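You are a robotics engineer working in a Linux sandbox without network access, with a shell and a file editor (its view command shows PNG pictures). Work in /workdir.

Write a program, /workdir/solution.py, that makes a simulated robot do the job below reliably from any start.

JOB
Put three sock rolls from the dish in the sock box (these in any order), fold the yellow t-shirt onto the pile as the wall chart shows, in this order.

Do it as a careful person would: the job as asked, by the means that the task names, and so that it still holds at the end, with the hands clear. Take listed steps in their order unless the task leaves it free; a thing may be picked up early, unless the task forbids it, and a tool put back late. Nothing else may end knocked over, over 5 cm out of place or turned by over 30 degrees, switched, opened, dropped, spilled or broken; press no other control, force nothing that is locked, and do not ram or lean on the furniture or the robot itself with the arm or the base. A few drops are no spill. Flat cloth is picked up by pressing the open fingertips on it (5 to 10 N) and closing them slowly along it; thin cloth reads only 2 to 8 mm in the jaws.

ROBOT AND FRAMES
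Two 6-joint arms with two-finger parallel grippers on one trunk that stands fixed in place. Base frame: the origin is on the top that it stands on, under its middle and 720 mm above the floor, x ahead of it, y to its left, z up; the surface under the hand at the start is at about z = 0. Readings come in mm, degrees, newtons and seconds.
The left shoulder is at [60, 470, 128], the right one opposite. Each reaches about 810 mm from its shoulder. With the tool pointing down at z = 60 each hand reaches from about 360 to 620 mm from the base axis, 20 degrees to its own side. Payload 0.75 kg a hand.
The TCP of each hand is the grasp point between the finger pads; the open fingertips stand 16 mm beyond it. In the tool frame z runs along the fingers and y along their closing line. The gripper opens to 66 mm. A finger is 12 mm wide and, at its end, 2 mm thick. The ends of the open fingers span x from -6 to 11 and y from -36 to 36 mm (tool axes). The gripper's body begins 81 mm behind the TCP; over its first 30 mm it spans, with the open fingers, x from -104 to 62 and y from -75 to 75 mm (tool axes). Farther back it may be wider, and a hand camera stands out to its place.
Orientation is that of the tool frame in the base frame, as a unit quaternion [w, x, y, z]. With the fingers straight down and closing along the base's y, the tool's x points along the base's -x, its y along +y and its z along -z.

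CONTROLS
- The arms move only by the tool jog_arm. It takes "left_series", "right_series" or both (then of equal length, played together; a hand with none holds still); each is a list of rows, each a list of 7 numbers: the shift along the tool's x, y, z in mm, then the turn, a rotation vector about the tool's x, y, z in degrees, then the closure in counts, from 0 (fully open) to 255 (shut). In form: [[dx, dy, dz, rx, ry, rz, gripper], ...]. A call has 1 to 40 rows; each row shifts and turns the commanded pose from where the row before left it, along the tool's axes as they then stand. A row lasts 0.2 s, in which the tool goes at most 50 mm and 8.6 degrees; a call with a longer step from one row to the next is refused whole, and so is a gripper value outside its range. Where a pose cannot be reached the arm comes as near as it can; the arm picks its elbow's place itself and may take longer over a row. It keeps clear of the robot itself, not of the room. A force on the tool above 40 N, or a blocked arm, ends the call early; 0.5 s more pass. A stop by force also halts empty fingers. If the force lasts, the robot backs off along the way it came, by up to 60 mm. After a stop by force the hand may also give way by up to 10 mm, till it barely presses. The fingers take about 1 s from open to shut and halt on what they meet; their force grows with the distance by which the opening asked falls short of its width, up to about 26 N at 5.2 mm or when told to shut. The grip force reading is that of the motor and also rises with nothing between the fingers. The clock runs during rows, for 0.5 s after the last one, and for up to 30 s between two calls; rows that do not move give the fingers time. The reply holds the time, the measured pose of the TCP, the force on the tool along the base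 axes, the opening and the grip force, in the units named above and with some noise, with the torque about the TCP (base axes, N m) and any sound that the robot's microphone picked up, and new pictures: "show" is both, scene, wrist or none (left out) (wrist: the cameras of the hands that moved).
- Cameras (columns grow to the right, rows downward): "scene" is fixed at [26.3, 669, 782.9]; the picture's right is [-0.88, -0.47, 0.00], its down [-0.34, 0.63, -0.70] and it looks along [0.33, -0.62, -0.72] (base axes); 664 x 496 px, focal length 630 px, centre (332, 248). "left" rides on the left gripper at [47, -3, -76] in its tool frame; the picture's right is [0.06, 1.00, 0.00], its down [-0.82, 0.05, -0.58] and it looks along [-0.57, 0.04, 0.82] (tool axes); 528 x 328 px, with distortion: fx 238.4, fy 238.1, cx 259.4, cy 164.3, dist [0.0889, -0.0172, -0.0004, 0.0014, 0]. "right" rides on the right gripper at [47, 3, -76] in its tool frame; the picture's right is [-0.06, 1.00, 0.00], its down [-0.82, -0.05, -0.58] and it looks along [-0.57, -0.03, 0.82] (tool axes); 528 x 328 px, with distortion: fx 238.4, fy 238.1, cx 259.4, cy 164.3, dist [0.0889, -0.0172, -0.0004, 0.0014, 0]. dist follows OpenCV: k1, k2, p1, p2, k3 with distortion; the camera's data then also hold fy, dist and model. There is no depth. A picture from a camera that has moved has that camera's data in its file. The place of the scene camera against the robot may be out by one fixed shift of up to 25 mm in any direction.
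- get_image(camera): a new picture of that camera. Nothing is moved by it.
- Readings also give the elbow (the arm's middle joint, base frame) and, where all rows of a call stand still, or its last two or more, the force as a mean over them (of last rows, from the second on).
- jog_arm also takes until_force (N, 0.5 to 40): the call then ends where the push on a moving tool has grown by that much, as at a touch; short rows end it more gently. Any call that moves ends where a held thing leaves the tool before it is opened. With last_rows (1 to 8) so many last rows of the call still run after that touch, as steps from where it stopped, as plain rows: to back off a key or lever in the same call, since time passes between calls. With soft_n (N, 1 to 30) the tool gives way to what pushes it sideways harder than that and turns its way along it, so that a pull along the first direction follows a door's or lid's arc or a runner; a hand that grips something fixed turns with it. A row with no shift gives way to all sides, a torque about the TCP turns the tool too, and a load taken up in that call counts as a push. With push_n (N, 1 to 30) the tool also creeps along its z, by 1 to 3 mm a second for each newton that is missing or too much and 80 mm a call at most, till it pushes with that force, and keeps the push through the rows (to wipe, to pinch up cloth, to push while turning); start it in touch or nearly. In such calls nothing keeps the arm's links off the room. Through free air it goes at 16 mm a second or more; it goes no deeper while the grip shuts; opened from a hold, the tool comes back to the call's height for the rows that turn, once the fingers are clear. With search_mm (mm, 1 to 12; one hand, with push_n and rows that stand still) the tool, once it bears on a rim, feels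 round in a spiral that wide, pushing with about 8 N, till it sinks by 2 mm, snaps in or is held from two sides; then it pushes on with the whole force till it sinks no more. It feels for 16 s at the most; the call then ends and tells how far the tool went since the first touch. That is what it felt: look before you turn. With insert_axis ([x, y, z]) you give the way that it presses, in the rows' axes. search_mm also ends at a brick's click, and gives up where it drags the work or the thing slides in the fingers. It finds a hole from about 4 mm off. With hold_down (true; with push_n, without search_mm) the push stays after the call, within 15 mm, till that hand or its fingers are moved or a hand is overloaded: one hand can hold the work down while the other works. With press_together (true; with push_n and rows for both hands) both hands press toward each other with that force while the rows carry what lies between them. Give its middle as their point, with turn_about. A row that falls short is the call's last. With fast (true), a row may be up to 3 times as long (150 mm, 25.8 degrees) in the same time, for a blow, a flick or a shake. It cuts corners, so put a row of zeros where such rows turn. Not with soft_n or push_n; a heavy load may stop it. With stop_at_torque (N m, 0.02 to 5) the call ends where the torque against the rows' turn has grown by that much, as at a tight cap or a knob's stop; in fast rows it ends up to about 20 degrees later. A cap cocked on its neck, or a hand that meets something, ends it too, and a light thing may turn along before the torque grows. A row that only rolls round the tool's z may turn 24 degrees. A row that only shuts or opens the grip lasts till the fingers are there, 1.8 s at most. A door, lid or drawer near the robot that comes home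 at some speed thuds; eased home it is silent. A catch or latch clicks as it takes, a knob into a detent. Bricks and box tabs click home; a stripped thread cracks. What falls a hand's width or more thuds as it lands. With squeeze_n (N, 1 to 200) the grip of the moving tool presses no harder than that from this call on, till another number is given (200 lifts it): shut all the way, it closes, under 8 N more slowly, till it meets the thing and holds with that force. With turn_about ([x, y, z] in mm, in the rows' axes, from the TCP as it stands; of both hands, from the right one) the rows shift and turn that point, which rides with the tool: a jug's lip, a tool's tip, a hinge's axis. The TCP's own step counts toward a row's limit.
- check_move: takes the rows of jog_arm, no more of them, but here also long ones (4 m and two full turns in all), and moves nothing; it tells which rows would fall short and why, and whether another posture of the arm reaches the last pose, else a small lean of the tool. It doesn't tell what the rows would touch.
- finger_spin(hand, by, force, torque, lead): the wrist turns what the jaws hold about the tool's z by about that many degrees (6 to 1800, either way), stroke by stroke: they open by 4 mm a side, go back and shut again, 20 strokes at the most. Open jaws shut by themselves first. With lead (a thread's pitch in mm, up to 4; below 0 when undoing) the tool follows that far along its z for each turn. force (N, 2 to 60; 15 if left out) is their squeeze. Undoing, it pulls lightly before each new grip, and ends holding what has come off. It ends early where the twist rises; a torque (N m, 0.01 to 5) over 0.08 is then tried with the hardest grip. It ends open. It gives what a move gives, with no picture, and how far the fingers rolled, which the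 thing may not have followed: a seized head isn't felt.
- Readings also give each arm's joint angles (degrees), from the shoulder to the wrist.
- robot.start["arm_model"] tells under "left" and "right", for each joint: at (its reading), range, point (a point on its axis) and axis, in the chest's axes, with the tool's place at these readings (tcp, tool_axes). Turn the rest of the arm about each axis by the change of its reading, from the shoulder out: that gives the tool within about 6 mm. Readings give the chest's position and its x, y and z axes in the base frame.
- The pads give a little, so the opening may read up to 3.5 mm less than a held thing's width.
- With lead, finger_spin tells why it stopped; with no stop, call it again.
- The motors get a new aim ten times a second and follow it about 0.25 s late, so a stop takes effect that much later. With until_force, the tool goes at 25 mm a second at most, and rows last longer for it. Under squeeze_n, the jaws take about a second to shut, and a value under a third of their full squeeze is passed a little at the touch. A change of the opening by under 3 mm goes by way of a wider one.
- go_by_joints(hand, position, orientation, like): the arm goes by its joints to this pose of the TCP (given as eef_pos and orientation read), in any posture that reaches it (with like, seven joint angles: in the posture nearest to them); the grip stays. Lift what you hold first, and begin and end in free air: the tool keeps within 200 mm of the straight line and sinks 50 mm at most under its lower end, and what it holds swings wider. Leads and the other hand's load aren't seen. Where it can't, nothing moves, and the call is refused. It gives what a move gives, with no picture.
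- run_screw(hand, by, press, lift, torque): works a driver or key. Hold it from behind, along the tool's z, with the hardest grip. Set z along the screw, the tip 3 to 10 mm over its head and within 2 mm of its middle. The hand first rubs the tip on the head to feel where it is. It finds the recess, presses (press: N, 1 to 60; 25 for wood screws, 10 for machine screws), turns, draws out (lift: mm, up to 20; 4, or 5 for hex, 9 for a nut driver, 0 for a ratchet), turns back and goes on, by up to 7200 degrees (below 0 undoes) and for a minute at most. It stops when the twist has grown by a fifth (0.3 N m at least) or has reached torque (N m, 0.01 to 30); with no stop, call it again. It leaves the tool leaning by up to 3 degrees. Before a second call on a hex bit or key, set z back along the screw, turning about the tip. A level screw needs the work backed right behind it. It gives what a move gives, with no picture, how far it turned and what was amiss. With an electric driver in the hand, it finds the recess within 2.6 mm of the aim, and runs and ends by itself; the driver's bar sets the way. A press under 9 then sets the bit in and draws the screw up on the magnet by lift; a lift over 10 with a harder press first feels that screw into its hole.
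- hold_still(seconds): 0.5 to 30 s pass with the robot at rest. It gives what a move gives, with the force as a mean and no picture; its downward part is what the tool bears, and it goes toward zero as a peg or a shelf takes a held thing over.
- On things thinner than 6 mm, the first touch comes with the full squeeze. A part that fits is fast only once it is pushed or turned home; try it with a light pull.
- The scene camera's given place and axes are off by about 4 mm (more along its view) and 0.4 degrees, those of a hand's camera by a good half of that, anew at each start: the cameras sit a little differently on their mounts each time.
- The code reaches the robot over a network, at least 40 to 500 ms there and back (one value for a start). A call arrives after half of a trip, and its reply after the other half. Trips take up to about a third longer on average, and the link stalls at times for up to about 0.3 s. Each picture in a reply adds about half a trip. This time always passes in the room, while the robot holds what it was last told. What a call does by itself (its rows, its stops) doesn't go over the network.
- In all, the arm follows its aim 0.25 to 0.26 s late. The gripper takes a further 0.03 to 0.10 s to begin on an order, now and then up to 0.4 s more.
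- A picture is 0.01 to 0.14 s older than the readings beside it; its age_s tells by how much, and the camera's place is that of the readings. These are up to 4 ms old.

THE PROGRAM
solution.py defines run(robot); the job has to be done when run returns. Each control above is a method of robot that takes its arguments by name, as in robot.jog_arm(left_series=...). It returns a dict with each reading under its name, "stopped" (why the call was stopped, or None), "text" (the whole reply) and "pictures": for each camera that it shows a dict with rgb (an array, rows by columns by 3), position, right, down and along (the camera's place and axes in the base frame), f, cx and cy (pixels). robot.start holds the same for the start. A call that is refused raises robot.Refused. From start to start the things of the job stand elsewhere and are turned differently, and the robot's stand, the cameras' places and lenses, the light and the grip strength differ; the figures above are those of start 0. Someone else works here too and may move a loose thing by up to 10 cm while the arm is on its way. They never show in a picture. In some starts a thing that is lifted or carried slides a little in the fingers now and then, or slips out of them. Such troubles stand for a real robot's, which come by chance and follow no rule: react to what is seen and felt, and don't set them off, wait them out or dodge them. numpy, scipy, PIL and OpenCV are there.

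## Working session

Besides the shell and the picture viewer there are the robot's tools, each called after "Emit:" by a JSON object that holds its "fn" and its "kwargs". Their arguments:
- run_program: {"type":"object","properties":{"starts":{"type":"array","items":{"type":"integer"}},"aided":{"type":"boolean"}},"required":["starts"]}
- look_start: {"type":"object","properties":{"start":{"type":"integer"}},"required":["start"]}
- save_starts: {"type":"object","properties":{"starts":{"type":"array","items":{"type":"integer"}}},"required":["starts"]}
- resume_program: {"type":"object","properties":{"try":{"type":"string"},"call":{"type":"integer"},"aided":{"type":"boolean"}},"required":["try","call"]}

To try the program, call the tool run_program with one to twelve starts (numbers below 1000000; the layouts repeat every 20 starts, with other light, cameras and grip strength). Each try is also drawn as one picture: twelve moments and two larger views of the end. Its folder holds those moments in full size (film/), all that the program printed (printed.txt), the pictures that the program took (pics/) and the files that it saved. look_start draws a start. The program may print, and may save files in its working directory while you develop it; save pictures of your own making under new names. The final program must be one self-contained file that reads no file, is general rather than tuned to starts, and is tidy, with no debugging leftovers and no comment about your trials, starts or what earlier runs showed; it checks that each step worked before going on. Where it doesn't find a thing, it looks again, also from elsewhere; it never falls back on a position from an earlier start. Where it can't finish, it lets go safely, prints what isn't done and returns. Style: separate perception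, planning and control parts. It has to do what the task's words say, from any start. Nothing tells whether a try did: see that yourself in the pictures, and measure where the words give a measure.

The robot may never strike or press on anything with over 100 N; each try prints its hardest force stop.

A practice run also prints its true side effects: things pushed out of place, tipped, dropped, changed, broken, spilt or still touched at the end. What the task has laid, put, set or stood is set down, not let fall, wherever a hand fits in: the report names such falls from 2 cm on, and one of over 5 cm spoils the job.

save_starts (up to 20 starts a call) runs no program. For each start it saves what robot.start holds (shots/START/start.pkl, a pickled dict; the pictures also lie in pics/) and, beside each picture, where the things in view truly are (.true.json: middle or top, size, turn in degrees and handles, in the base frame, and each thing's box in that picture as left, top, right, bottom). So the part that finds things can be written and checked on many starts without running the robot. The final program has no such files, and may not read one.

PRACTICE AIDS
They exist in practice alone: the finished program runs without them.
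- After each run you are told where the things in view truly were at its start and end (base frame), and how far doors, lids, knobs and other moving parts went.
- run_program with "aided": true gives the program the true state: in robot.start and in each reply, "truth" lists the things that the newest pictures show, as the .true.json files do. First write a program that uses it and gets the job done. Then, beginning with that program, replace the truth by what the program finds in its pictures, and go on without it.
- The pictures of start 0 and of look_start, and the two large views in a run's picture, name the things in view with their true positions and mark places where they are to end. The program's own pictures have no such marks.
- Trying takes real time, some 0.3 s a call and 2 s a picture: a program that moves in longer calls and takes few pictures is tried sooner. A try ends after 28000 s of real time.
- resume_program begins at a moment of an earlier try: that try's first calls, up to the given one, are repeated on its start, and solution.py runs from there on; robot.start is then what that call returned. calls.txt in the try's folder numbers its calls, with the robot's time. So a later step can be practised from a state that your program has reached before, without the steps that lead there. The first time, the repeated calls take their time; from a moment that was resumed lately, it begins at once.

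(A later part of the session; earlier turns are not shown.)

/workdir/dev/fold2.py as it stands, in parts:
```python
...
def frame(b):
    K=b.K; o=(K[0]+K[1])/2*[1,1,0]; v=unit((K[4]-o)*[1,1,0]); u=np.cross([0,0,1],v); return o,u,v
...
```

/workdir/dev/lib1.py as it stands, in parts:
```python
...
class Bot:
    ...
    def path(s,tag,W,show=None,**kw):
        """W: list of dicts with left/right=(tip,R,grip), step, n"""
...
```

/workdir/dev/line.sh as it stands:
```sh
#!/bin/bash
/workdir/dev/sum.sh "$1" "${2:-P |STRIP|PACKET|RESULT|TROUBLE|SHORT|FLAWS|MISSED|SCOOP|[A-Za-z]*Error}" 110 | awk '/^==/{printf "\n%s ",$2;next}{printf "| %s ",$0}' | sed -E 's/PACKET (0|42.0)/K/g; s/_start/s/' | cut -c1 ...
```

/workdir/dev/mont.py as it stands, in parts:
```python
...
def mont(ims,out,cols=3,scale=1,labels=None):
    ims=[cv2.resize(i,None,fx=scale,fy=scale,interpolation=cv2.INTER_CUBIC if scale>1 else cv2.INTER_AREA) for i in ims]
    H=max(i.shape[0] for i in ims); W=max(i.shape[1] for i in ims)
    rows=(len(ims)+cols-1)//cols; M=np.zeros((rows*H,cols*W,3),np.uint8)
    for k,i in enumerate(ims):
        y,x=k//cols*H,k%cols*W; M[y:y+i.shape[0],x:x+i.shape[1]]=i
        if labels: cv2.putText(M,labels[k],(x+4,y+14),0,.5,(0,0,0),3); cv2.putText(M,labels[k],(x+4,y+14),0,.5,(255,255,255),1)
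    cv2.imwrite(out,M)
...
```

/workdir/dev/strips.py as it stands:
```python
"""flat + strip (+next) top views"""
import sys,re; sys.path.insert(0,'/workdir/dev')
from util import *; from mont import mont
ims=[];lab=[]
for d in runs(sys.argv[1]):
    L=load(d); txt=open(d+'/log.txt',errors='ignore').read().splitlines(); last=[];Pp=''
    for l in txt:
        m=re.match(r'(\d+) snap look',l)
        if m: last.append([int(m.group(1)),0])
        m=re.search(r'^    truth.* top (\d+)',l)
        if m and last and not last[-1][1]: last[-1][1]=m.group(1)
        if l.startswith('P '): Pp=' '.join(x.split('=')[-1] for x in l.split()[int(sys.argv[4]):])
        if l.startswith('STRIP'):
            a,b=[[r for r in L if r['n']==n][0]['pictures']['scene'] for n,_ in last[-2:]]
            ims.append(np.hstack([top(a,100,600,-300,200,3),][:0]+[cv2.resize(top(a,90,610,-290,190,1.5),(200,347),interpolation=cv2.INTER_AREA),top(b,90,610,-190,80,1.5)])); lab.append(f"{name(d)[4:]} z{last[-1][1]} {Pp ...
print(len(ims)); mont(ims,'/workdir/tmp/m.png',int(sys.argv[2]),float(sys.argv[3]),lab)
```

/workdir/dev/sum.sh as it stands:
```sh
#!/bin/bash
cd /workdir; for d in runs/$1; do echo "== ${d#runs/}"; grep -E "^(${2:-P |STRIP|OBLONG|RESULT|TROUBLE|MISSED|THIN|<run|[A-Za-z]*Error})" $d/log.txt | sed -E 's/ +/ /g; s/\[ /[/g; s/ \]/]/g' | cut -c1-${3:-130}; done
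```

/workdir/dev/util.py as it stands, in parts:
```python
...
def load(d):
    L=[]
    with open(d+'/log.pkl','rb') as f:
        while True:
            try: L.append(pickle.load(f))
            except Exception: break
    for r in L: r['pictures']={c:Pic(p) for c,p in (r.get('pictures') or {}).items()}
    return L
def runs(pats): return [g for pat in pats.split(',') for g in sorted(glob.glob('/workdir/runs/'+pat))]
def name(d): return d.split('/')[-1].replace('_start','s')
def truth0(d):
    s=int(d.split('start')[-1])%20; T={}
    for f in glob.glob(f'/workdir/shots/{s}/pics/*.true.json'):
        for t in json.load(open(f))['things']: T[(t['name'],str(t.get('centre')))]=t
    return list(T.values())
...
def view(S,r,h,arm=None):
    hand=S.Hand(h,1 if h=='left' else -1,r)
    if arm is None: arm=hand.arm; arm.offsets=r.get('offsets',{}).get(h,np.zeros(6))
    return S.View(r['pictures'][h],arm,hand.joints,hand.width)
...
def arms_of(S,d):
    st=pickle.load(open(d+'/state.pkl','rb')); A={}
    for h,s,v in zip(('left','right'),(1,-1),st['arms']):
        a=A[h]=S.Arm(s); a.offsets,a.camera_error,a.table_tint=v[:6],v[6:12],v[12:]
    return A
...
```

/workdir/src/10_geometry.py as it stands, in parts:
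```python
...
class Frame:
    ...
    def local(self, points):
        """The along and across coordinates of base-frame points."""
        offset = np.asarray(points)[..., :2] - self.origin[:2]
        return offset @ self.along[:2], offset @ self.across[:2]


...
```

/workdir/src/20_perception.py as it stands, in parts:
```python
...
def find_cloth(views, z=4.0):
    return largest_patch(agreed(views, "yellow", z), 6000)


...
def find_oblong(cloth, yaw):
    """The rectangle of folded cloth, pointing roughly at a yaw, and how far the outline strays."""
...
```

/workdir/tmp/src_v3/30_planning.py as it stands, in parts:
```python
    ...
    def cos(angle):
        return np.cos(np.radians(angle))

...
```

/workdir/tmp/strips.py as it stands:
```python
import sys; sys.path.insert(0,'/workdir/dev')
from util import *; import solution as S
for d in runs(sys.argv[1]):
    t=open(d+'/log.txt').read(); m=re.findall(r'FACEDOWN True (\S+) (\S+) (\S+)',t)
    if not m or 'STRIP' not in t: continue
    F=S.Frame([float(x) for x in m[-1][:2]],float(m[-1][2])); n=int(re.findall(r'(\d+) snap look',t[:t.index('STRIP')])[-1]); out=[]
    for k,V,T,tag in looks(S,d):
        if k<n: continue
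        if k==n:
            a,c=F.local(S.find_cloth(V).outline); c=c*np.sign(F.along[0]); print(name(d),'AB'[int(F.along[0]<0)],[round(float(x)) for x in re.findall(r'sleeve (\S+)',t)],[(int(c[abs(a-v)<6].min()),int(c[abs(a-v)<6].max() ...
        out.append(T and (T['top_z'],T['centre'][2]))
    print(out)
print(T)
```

View /workdir/tmp/m.png

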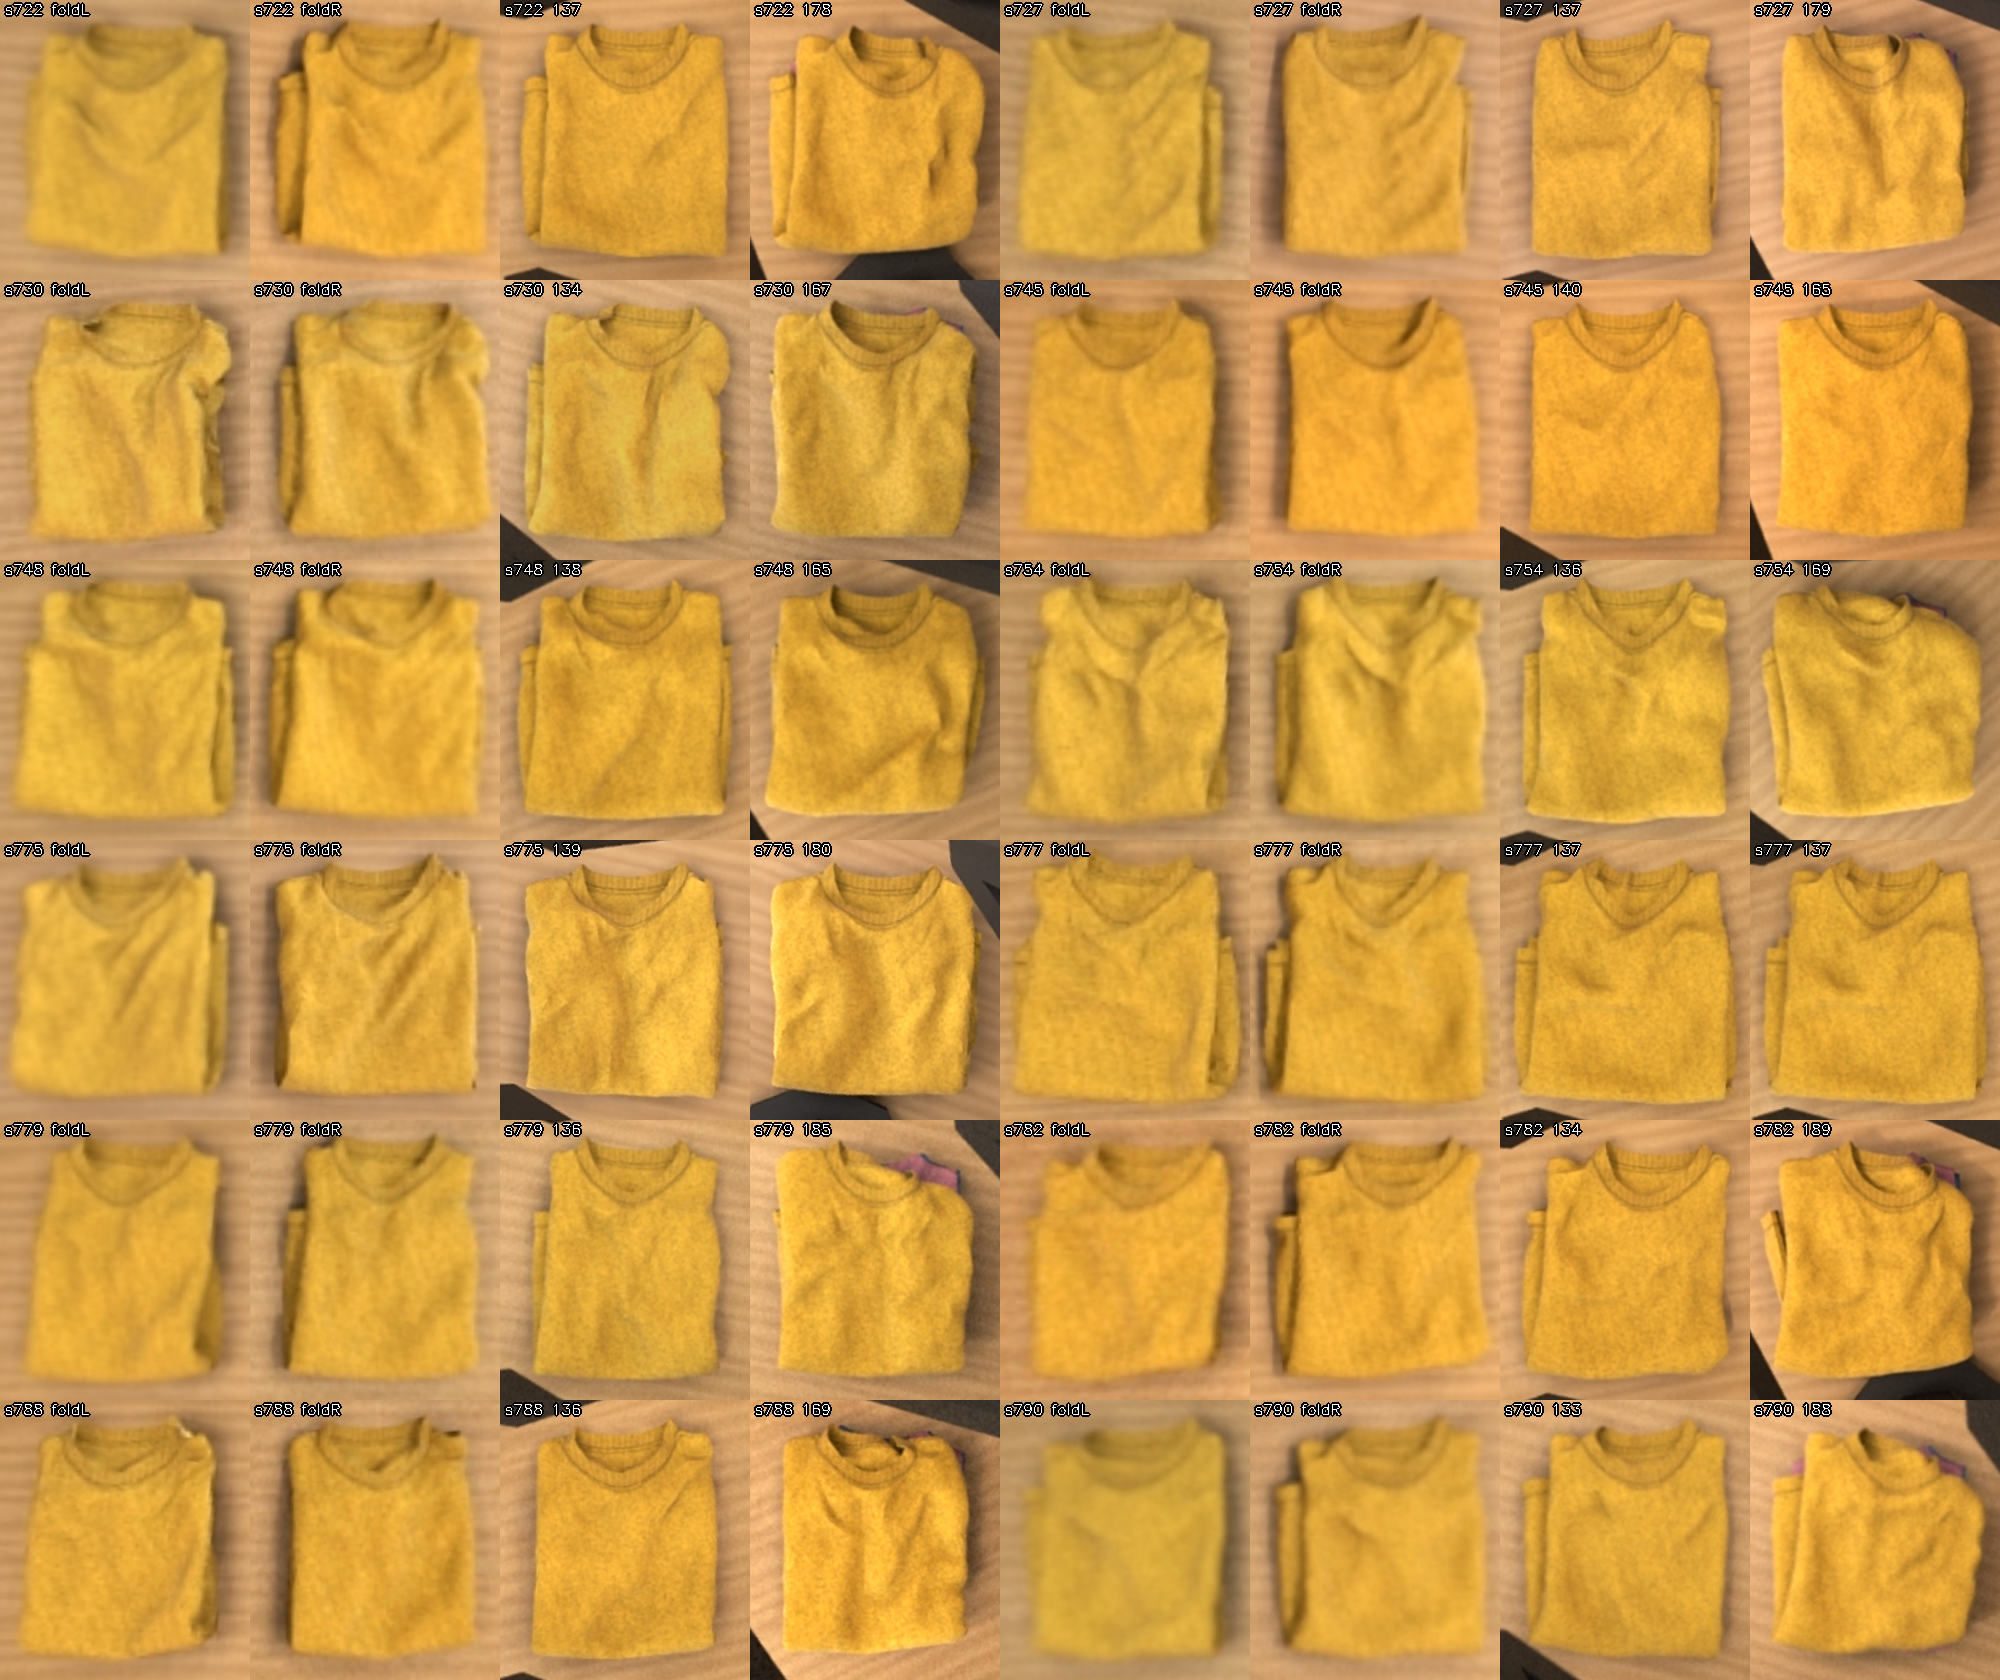

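```bash
cd /workdir && cat dev/prof.py; python3 dev/prof.py '022*'; dev/line.sh '022*' 'EDGE' 260 | sed 's/EDGE //g; s/right/R/g; s/left/L/g; s/\.0//g'; python3 dev/strips.py '022*' 6 1 2
```

```text
import sys; sys.path.insert(0,'/workdir/dev')
from util import *; import solution as S
S.log=lambda *a:None
for d in runs(sys.argv[1]):
    L=load(d); A=arms_of(S,d); txt=open(d+'/log.txt').read()
    R=[r for r in L if 'fold_sides.look img' in r['tag']][:2]
    if not R: continue
    c=S.find_cloth([view(S,r,h,A[h]) for r,h in zip(R,('left','right'))]); b,_=S.find_oblong(c,0); F=b.frame
    W=np.array([[F.local(c.exit(F.point(a-b.length/2),s*F.across))[1] for a in(20,60,110,160,215,270,320,360,395)] for s in(1,-1)])
    print(name(d),re.findall('^P 0 (.*)',txt,re.M)[0],(W[0]-W[1]).round().astype(int),W.mean(0).round().astype(int),[(e.split()[0][0]+e.split()[1],round(float(e.split()[2])),int(e.split()[3])) for e in re.findall('^EDGE (.*)',txt,re.M)[:8]])

022s722 | R 36 97 34 | R 36 95 27 | R 20 79 64 | L 36 96 36 | L 36 92 29 | L 20 74 37 
022s727 | R 36 91 33 | R 20 84 38 | R 20 82 30 | L 36 80 54 | L 20 64 36 
022s730 | R 36 107 22 | R 36 97 -1 | R 20 79 60 | L 36 89.5 43 | L 20 79 19 
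022s745 | R 36 97 39 | R 36 93 30 | R 20 86 39 | R 20 81 28 | L 36 94 48 | L 20 59 25 
022s748 | R 36 101 36 | R 36 95 21 | R 20 77.5 64 | L 36 95 35 | L 36 93 28 | L 20 78 70 
022s754 | R 36 101 43 | R 36 96 29 | R 20 83.5 72 | R 20 79.5 65 | L 36 90 47 | L 20 72.5 20 
022s775 | R 36 91.5 38 | R 20 87 41 | R 20 82 29 | L 36 96 38 | L 36 93 29 | L 20 79.5 72 
022s777 | R 36 96.5 50 | R 36 93.5 43 | R 20 88 32 | R 20 74 17 | L 36 98 33 | L 36 94 21 | L 20 81 60 
022s779 | R 36 96 41 | R 36 93 35 | R 20 86 38 | R 20 81.5 28 | L 36 90 55 | L 20 71 30 
022s782 | R 36 101 32 | R 36 97 20 | R 20 79.5 65 | L 36 91 34 | L 20 68 26 
022s788 | R 36 101 39 | R 36 95 24 | R 20 93 45 | R 20 79.5 23 | L 36 93 42 | L 20 74 19 
022s790 | R 36 100 42 | R 36 94 29 | R 20 79 71 | L 36 87 43 | L 20 73.5 28 

12
```

View /workdir/tmp/m.png

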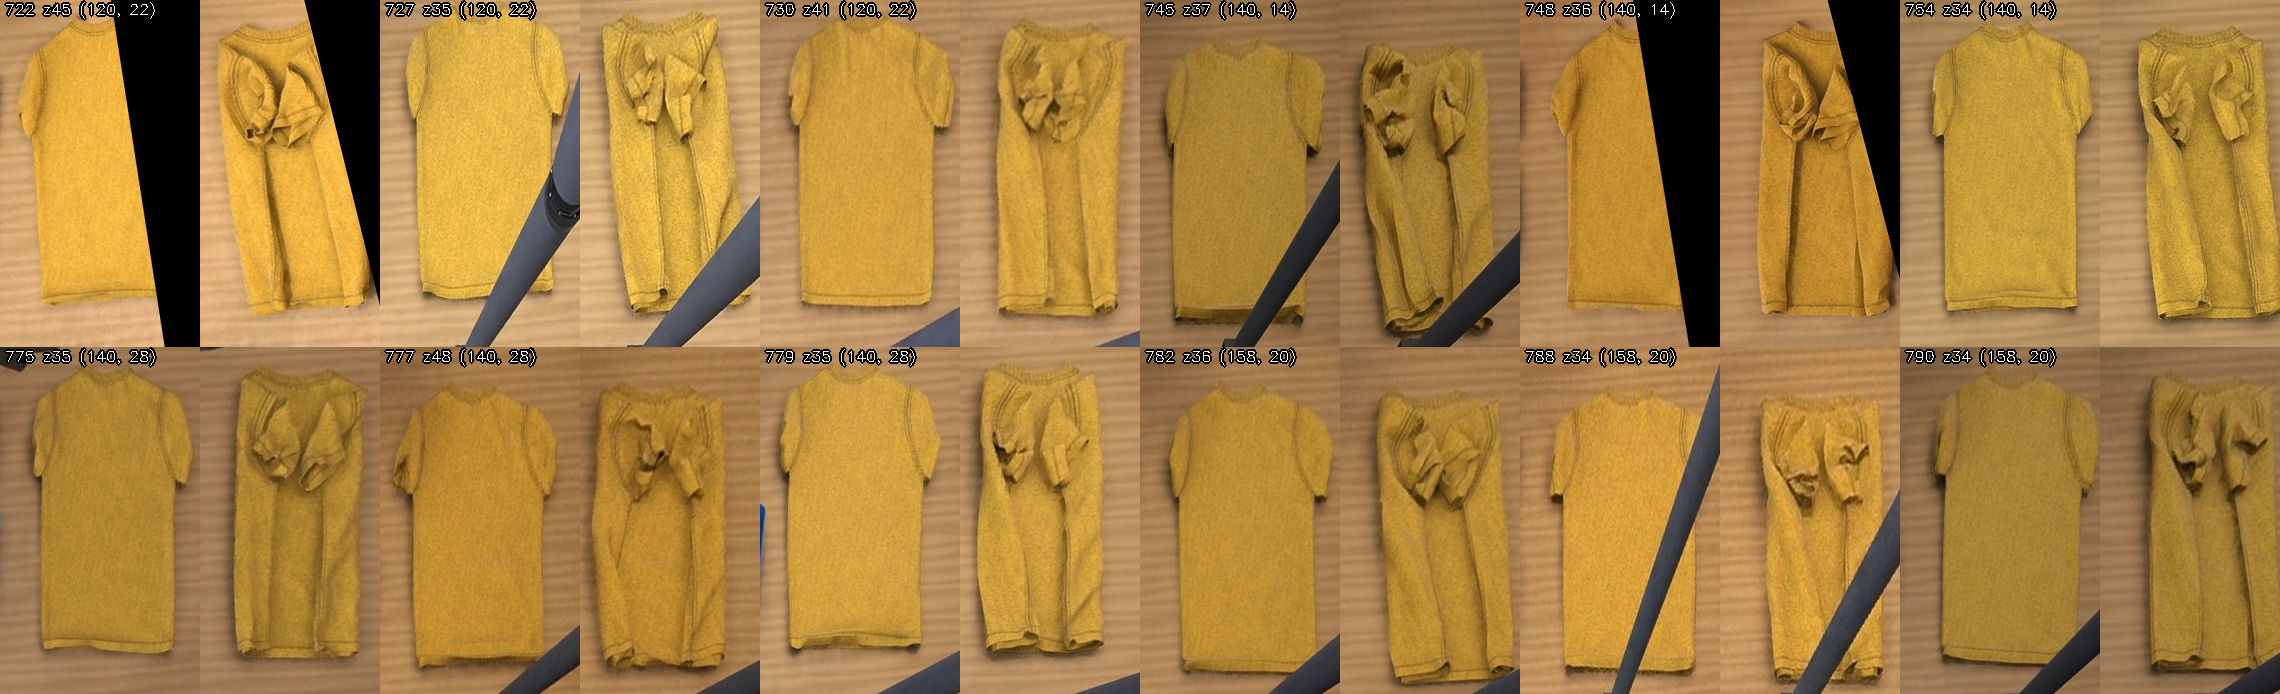

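```bash
cd /workdir && python3 - <<'E'
import sys; sys.path.insert(0,'/workdir/dev')
from util import *; from mont import mont
ims=[];lab=[]
for d in runs('022*'):
    L=load(d); R=[r for r in L if 'fold_in' in r['tag'] and r['pictures']]
    for h in('right','left'):
        Q=[r for r in R if h in r['pictures']]; i=[k for k,r in enumerate(Q) if 'take' in r['tag']][-1]
        for r in (Q[i],Q[-1]): ims.append(r['pictures'][h]['rgb'][...,::-1].copy()); lab.append(f"{name(d)[3:]} {h} {r['n']}")
mont(ims[:32],'/workdir/tmp/m.png',8,.56,lab[:32])
E
grep -E "^(pinch|FACEDOWN)" runs/022_start722/log.txt runs/022_start748/log.txt runs/022_start727/log.txt | cut -c15-150 | grep -A4 FACEDOWN
```

```text
722/log.txt:FACEDOWN True 152.4 -69.2 2.9
722/log.txt:pinch right moved [0. 0. 0.] [ 476.8 -247.9    0. ] [ 2.9 -0.   0. ]
722/log.txt:pinch right moved [-6.1 51.9  0. ] [ 176.1 -174.1    0. ] [ 2.9 -0.   0. ]
722/log.txt:pinch left moved [-0.1  2.   0. ] [457.5 136.1   0. ] [ 2.9 -0.   0. ]
722/log.txt:pinch left moved [18.7 -1.9  0. ] [188.6  86.1   0. ] [ 2.9 -0.   0. ]
--
748/log.txt:FACEDOWN True 149.1 -66.7 0.3
748/log.txt:pinch right moved [ 0. -2.  0.] [ 465.2 -260.     0. ] [ 0.3 -0.   0. ]
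748/log.txt:pinch right moved [-2.5 44.   0. ] [ 172.3 -176.     0. ] [ 0.3 -0.   0. ]
748/log.txt:pinch left moved [-0.  2.  0.] [463. 130.   0.] [ 0.3 -0.   0. ]
748/log.txt:pinch left moved [  1.9 -44.    0. ] [172.3  44.    0. ] [ 0.3 -0.   0. ]
--
727/log.txt:FACEDOWN True 148.1 -68.6 3.6
727/log.txt:pinch right moved [ 0.1 -2.   0. ] [ 474.8 -246.1    0. ] [ 3.6 -0.   0. ]
727/log.txt:pinch right moved [20.5  4.2  0. ] [ 198.8 -216.     0. ] [ 3.6 -0.   0. ]
727/log.txt:pinch left moved [-0.1  2.   0. ] [451.9 122.1   0. ] [ 3.6 -0.   0. ]
727/log.txt:pinch left moved [20.5  1.9  0. ] [192.  90.   0.] [ 3.6 -0.   0. ]
```

View /workdir/tmp/m.png

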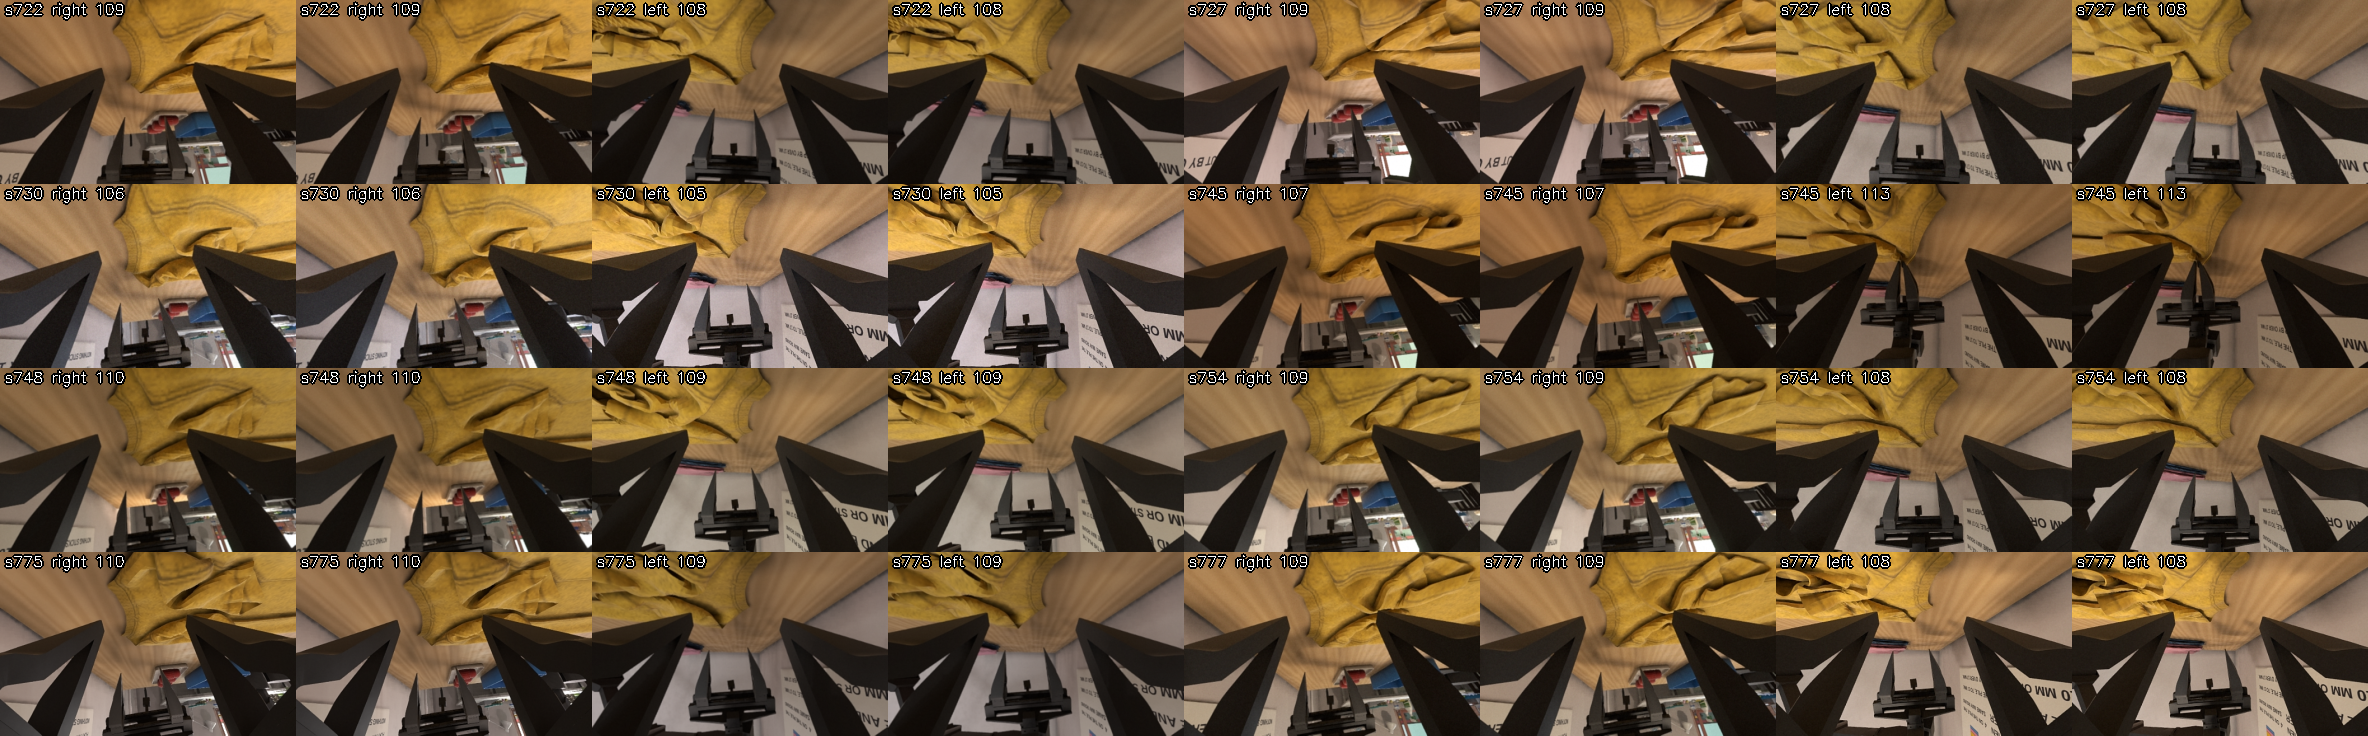

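```bash
cd /workdir && python3 - <<'E'
import sys; sys.path.insert(0,'/workdir/dev')
from util import *; from mont import mont
ims=[];lab=[]
for d in runs('022*'):
    L=load(d); R=[r for r in L if 'fold_in' in r['tag'] and 'half' not in r['tag']]
    out=[]
    for h in('right','left'):
        Q=[r for r in R if h in r['pictures']]; i=[k for k,r in enumerate(Q) if 'take' in r['tag']][-1]
        out.append(Q[-1][h+'_width'])
        for r in (Q[i],Q[-1]): ims.append(r['pictures'][h]['rgb'][::-1,::-1,::-1].copy()); lab.append(f"{name(d)[3:]} {h} {r['n']}")
    print(name(d),out,end='; ')
mont(ims[:24],'/workdir/tmp/m.png',6,.7,lab[:24])
E
```

```text
022s722 [3.5, 3.0]; 022s727 [2.9, 2.2]; 022s730 [2.6, 2.6]; 022s745 [2.2, 2.8]; 022s748 [2.0, 4.3]; 022s754 [4.4, 2.7]; 022s775 [2.5, 4.0]; 022s777 [2.5, 3.1]; 022s779 [2.3, 2.3]; 022s782 [2.1, 2.6]; 022s788 [2.0, 2.5]; 022s790 [3.2, 2.2]; 
```

View /workdir/tmp/m.png

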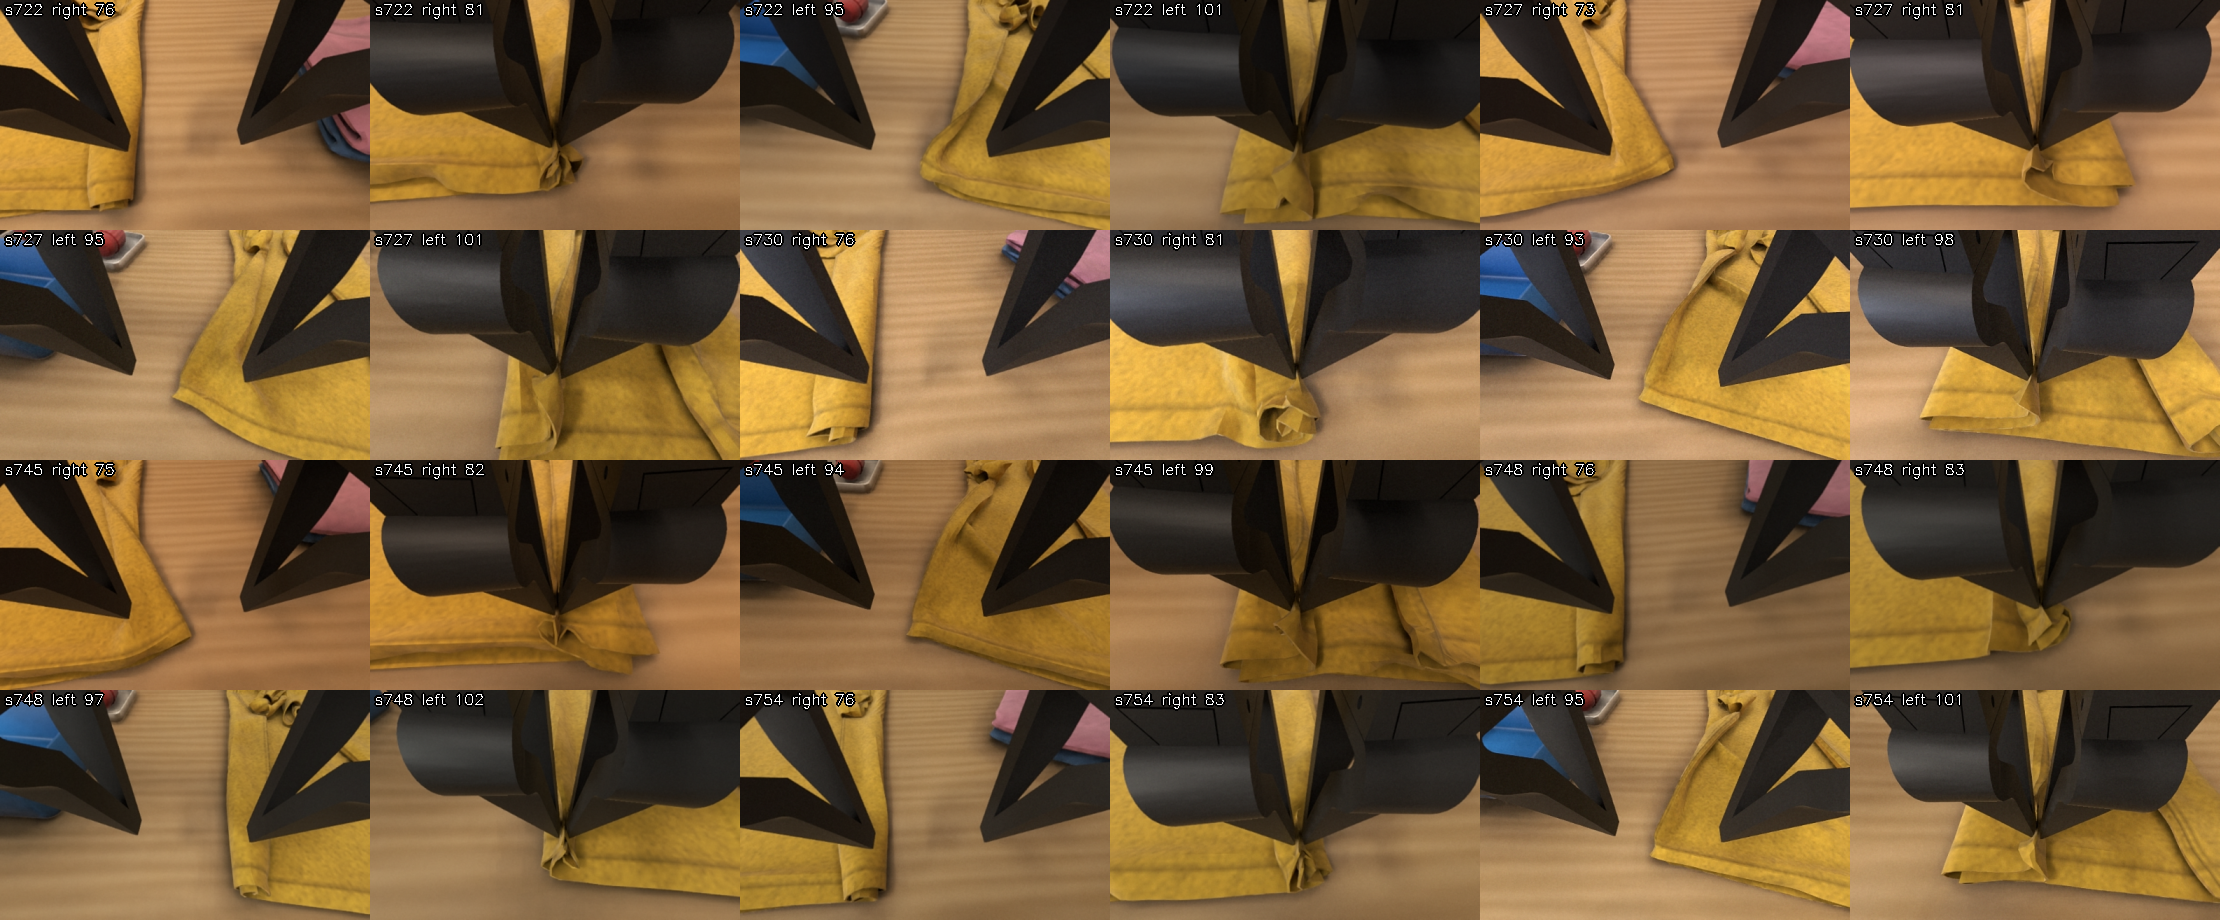

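```bash
cd /workdir && for d in runs/022*; do echo -n "${d#runs/022_start} "; grep -E "^[0-9]+ (stack.scoop|scoop.press|fold_and_stack.stack)" $d/log.txt | head -5| sed -E 's/^[0-9]+ [a-z_]+\.([a-z]+) .*\| r /\1/; s/ +/ /g; s/\[ /[/g; s/\[[-0-9]+ [-0-9]+ ([-0-9]+)\] e/ z\1 e/' | tr '\n' '|'; echo; done; python3 - <<'E'
import sys; sys.path.insert(0,'/workdir/dev')
from util import *
for d in runs('022*'):
    L=load(d); R=[r for r in L if 'snap end' in r['tag'] or 'smooth.inspect' in r['tag']]
    T=[t for r in R for t in r.get('truth') or [] if 'yellow' in t['name']]
    if not T: continue
    p=[t for t in truth0(d) if 'pink' in t['name']][0]; a=np.radians(p['yaw']+90); M=np.array([[np.cos(a),-np.sin(a)],[np.sin(a),np.cos(a)]])
    print(name(d),((np.array(T[-1]['corners']+[T[-1]['neck'],T[-1]['centre']])[:,:2]-p['centre'][:2])@M).round().astype(int).tolist(),T[-1]['top_z'])
E
```

```text
722 scoop z6 e[0 0 3] F[-1 -2 13] w42.4|scoop z6 e[2 1 3] F[1 1 9] w7.2|stack z19 e[1 -1 -1] F[4 4 -3] w6.4|stack z71 e[0 2 3] F[5 -2 1] w6.4|
727 scoop z4 e[0 0 1] F[1 1 3] w42.2|press z3 e[0 0 2] F[-1 -1 8] w42.2|scoop z2 e[2 2 1] F[4 1 11] w6.7|stack z17 e[1 -2 -3] F[6 4 -3] w6.1|stack z70 e[0 1 2] F[2 -1 2] w6.1|
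730 scoop z7 e[0 1 4] F[1 -1 14] w42.2|scoop z8 e[1 4 5] F[1 -1 10] w8.2|stack z18 e[0 -2 -2] F[5 5 -3] w7.9|stack z71 e[-3 2 3] F[6 -1 0] w7.6|
745 scoop z9 e[1 1 5] F[-1 -3 13] w42.0|scoop z10 e[2 5 6] F[3 -1 14] w8.1|stack z18 e[0 0 -2] F[6 4 -3] w7.6|stack z67 e[-2 3 -1] F[8 -2 0] w7.3|
748 scoop z5 e[3 0 2] F[1 0 6] w42.5|press z5 e[3 0 4] F[0 -1 16] w42.5|press z5 e[3 0 3] F[0 -1 13] w42.5|scoop z4 e[3 0 2] F[3 1 9] w7.4|stack z19 e[4 -2 -1] F[4 4 -3] w6.6|
754 scoop z7 e[2 -1 4] F[1 0 14] w41.8|scoop z7 e[4 1 4] F[3 1 12] w8.2|stack z17 e[2 -2 -3] F[4 4 -3] w7.1|stack z68 e[1 -2 0] F[-5 2 -2] w6.8|
775 scoop z4 e[1 0 1] F[1 -1 7] w42.2|scoop z6 e[0 2 3] F[1 0 7] w7.0|stack z19 e[1 -1 -1] F[4 3 -3] w6.7|stack z69 e[1 2 1] F[5 -2 0] w6.5|
777 scoop z6 e[1 0 2] F[0 0 11] w41.7|scoop z4 e[-2 -12 1] F[0 0 2] w15.7|
779 scoop z6 e[1 2 2] F[1 -1 10] w41.6|scoop z8 e[1 4 5] F[2 -1 10] w7.4|stack z16 e[1 0 -4] F[4 3 -3] w7.1|stack z69 e[0 3 1] F[7 -1 -2] w7.1|
782 scoop z7 e[1 -1 4] F[-3 -4 16] w42.1|press z7 e[1 -1 2] F[-4 -5 14] w42.0|scoop z5 e[2 0 0] F[2 2 6] w6.8|stack z20 e[1 -2 0] F[4 5 -2] w3.7|scoop z8 e[0 -1 3] F[0 -3 17] w49.1|
788 scoop z6 e[0 1 3] F[0 -1 12] w42.3|scoop z6 e[2 4 2] F[3 1 11] w7.0|stack z18 e[1 1 -2] F[5 4 -3] w6.4|stack z69 e[0 3 1] F[-4 1 0] w6.4|
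790 scoop z7 e[2 -1 4] F[0 -3 14] w41.8|scoop z7 e[4 2 4] F[1 0 8] w7.0|stack z19 e[1 -1 -1] F[4 4 -3] w5.0|scoop z8 e[-1 1 4] F[-1 -2 14] w49.0|scoop z7 e[2 2 3] F[0 -1 9] w7.5|
022s722 [[107, 81], [-103, 93], [-89, -97], [98, -89], [110, -18], [-8, -4]] 78.0
022s727 [[-112, 85], [-100, -88], [90, -71], [105, 85], [103, 2], [-14, 1]] 76.0
022s730 [[102, 98], [-106, 115], [-114, -77], [107, -58], [101, -6], [-19, 7]] 77.0
022s745 [[-97, 112], [-111, -72], [94, -82], [107, 95], [109, -3], [-10, 9]] 75.0
022s748 [[-116, 104], [-95, -97], [97, -87], [98, 100], [104, 7], [-14, 4]] 73.0
022s754 [[-97, 106], [-105, -85], [47, -107], [112, 86], [105, -14], [-7, -3]] 77.0
022s775 [[96, 108], [-104, 103], [-102, -92], [102, -90], [108, -2], [-8, 3]] 72.0
022s779 [[111, 98], [-99, 110], [-114, -75], [62, -82], [97, -7], [-10, 7]] 79.0
022s782 [[-101, 114], [-98, -83], [92, -55], [108, 88], [104, -28], [-11, 8]] 76.0
022s788 [[-117, 87], [-93, -88], [92, -68], [90, 97], [98, -2], [-15, 5]] 79.0
022s790 [[117, 69], [-95, 104], [-88, -83], [58, -97], [109, -29], [-3, -2]] 77.0
```

```bash
cd /workdir && python3 - <<'E'
import sys; sys.path.insert(0,'/workdir/dev')
from util import *; import solution as S
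S.log=lambda *a:0
for d in runs('021*,022*'):
    L=load(d); A=arms_of(S,d); pile=[t for t in truth0(d) if 'pink' in t['name']][0]
    I=[r for r in L if 'inspect img' in r['tag']][2::3]; out=[]
    if len(I)<2: continue
    for r,z in ((I[0],18),(I[1],60),(I[-1],60)):
        v=view(S,r,'right',A['right']); c=S.find_cloth([v],z); b,_=S.find_oblong(c,pile['yaw']+90); al,ac=b.frame.local(c.outline)
        out.append([round(((b.length+b.width)/2-(i*al+j*ac).max())/2**.5) for i,j in((1,1),(1,-1),(-1,1),(-1,-1))])
    print(name(d),out)
E
```

```text
021s505 [[5, 15, 6, 2], [7, 26, 3, 8], [6, 24, 4, 9]]
021s527 [[13, 13, 1, 1], [12, 24, 0, 23], [12, 18, -1, 18]]
021s570 [[13, 9, 9, 0], [11, 19, 6, 11], [13, 19, 8, 7]]
021s594 [[9, 5, 8, 5], [8, 16, 7, 8], [8, 16, 8, 8]]
021s615 [[9, 18, 6, -1], [7, 19, 3, 3], [7, 20, 3, 5]]
021s637 [[13, 13, 7, 1], [14, 23, 6, 8], [14, 26, 7, 5]]
021s659 [[11, 16, 9, 0], [15, 23, 3, 11], [15, 23, 6, 7]]
021s668 [[16, 3, 7, 3], [15, 13, 6, 6], [15, 11, 5, 6]]
021s694 [[9, 15, 3, 5], [8, 18, 14, 7], [8, 16, 14, 6]]
021s719 [[4, 6, 3, 3], [4, 10, 3, 9], [5, 12, 3, 8]]
022s722 [[24, 12, 16, 2], [25, 36, 9, 19], [25, 24, 10, 17]]
022s727 [[16, 13, 3, 7], [7, 33, 1, 18], [7, 27, 3, 15]]
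022s730 [[23, 18, 12, 7], [12, 29, 4, 12], [12, 27, 5, 15]]
022s745 [[13, 20, 8, 5], [12, 19, 2, 10], [9, 22, 4, 8]]
022s748 [[29, 15, 8, 7], [15, 21, 11, 22], [14, 21, 7, 19]]
022s754 [[25, 13, 7, 6], [8, 39, 13, 18], [9, 37, 12, 16]]
022s775 [[12, 19, 11, 4], [11, 22, 4, 11], [14, 24, 7, 11]]
022s779 [[21, 13, 14, 6], [8, 45, 3, 9], [8, 41, 4, 9]]
022s782 [[25, 7, 6, 12], [22, 43, 5, 9], [13, 37, 3, 13]]
022s788 [[16, 11, 4, 9], [9, 23, 8, 11], [9, 20, 13, 11]]
022s790 [[26, 9, 13, 5], [27, 45, 4, 17], [27, 43, 5, 17]]
```

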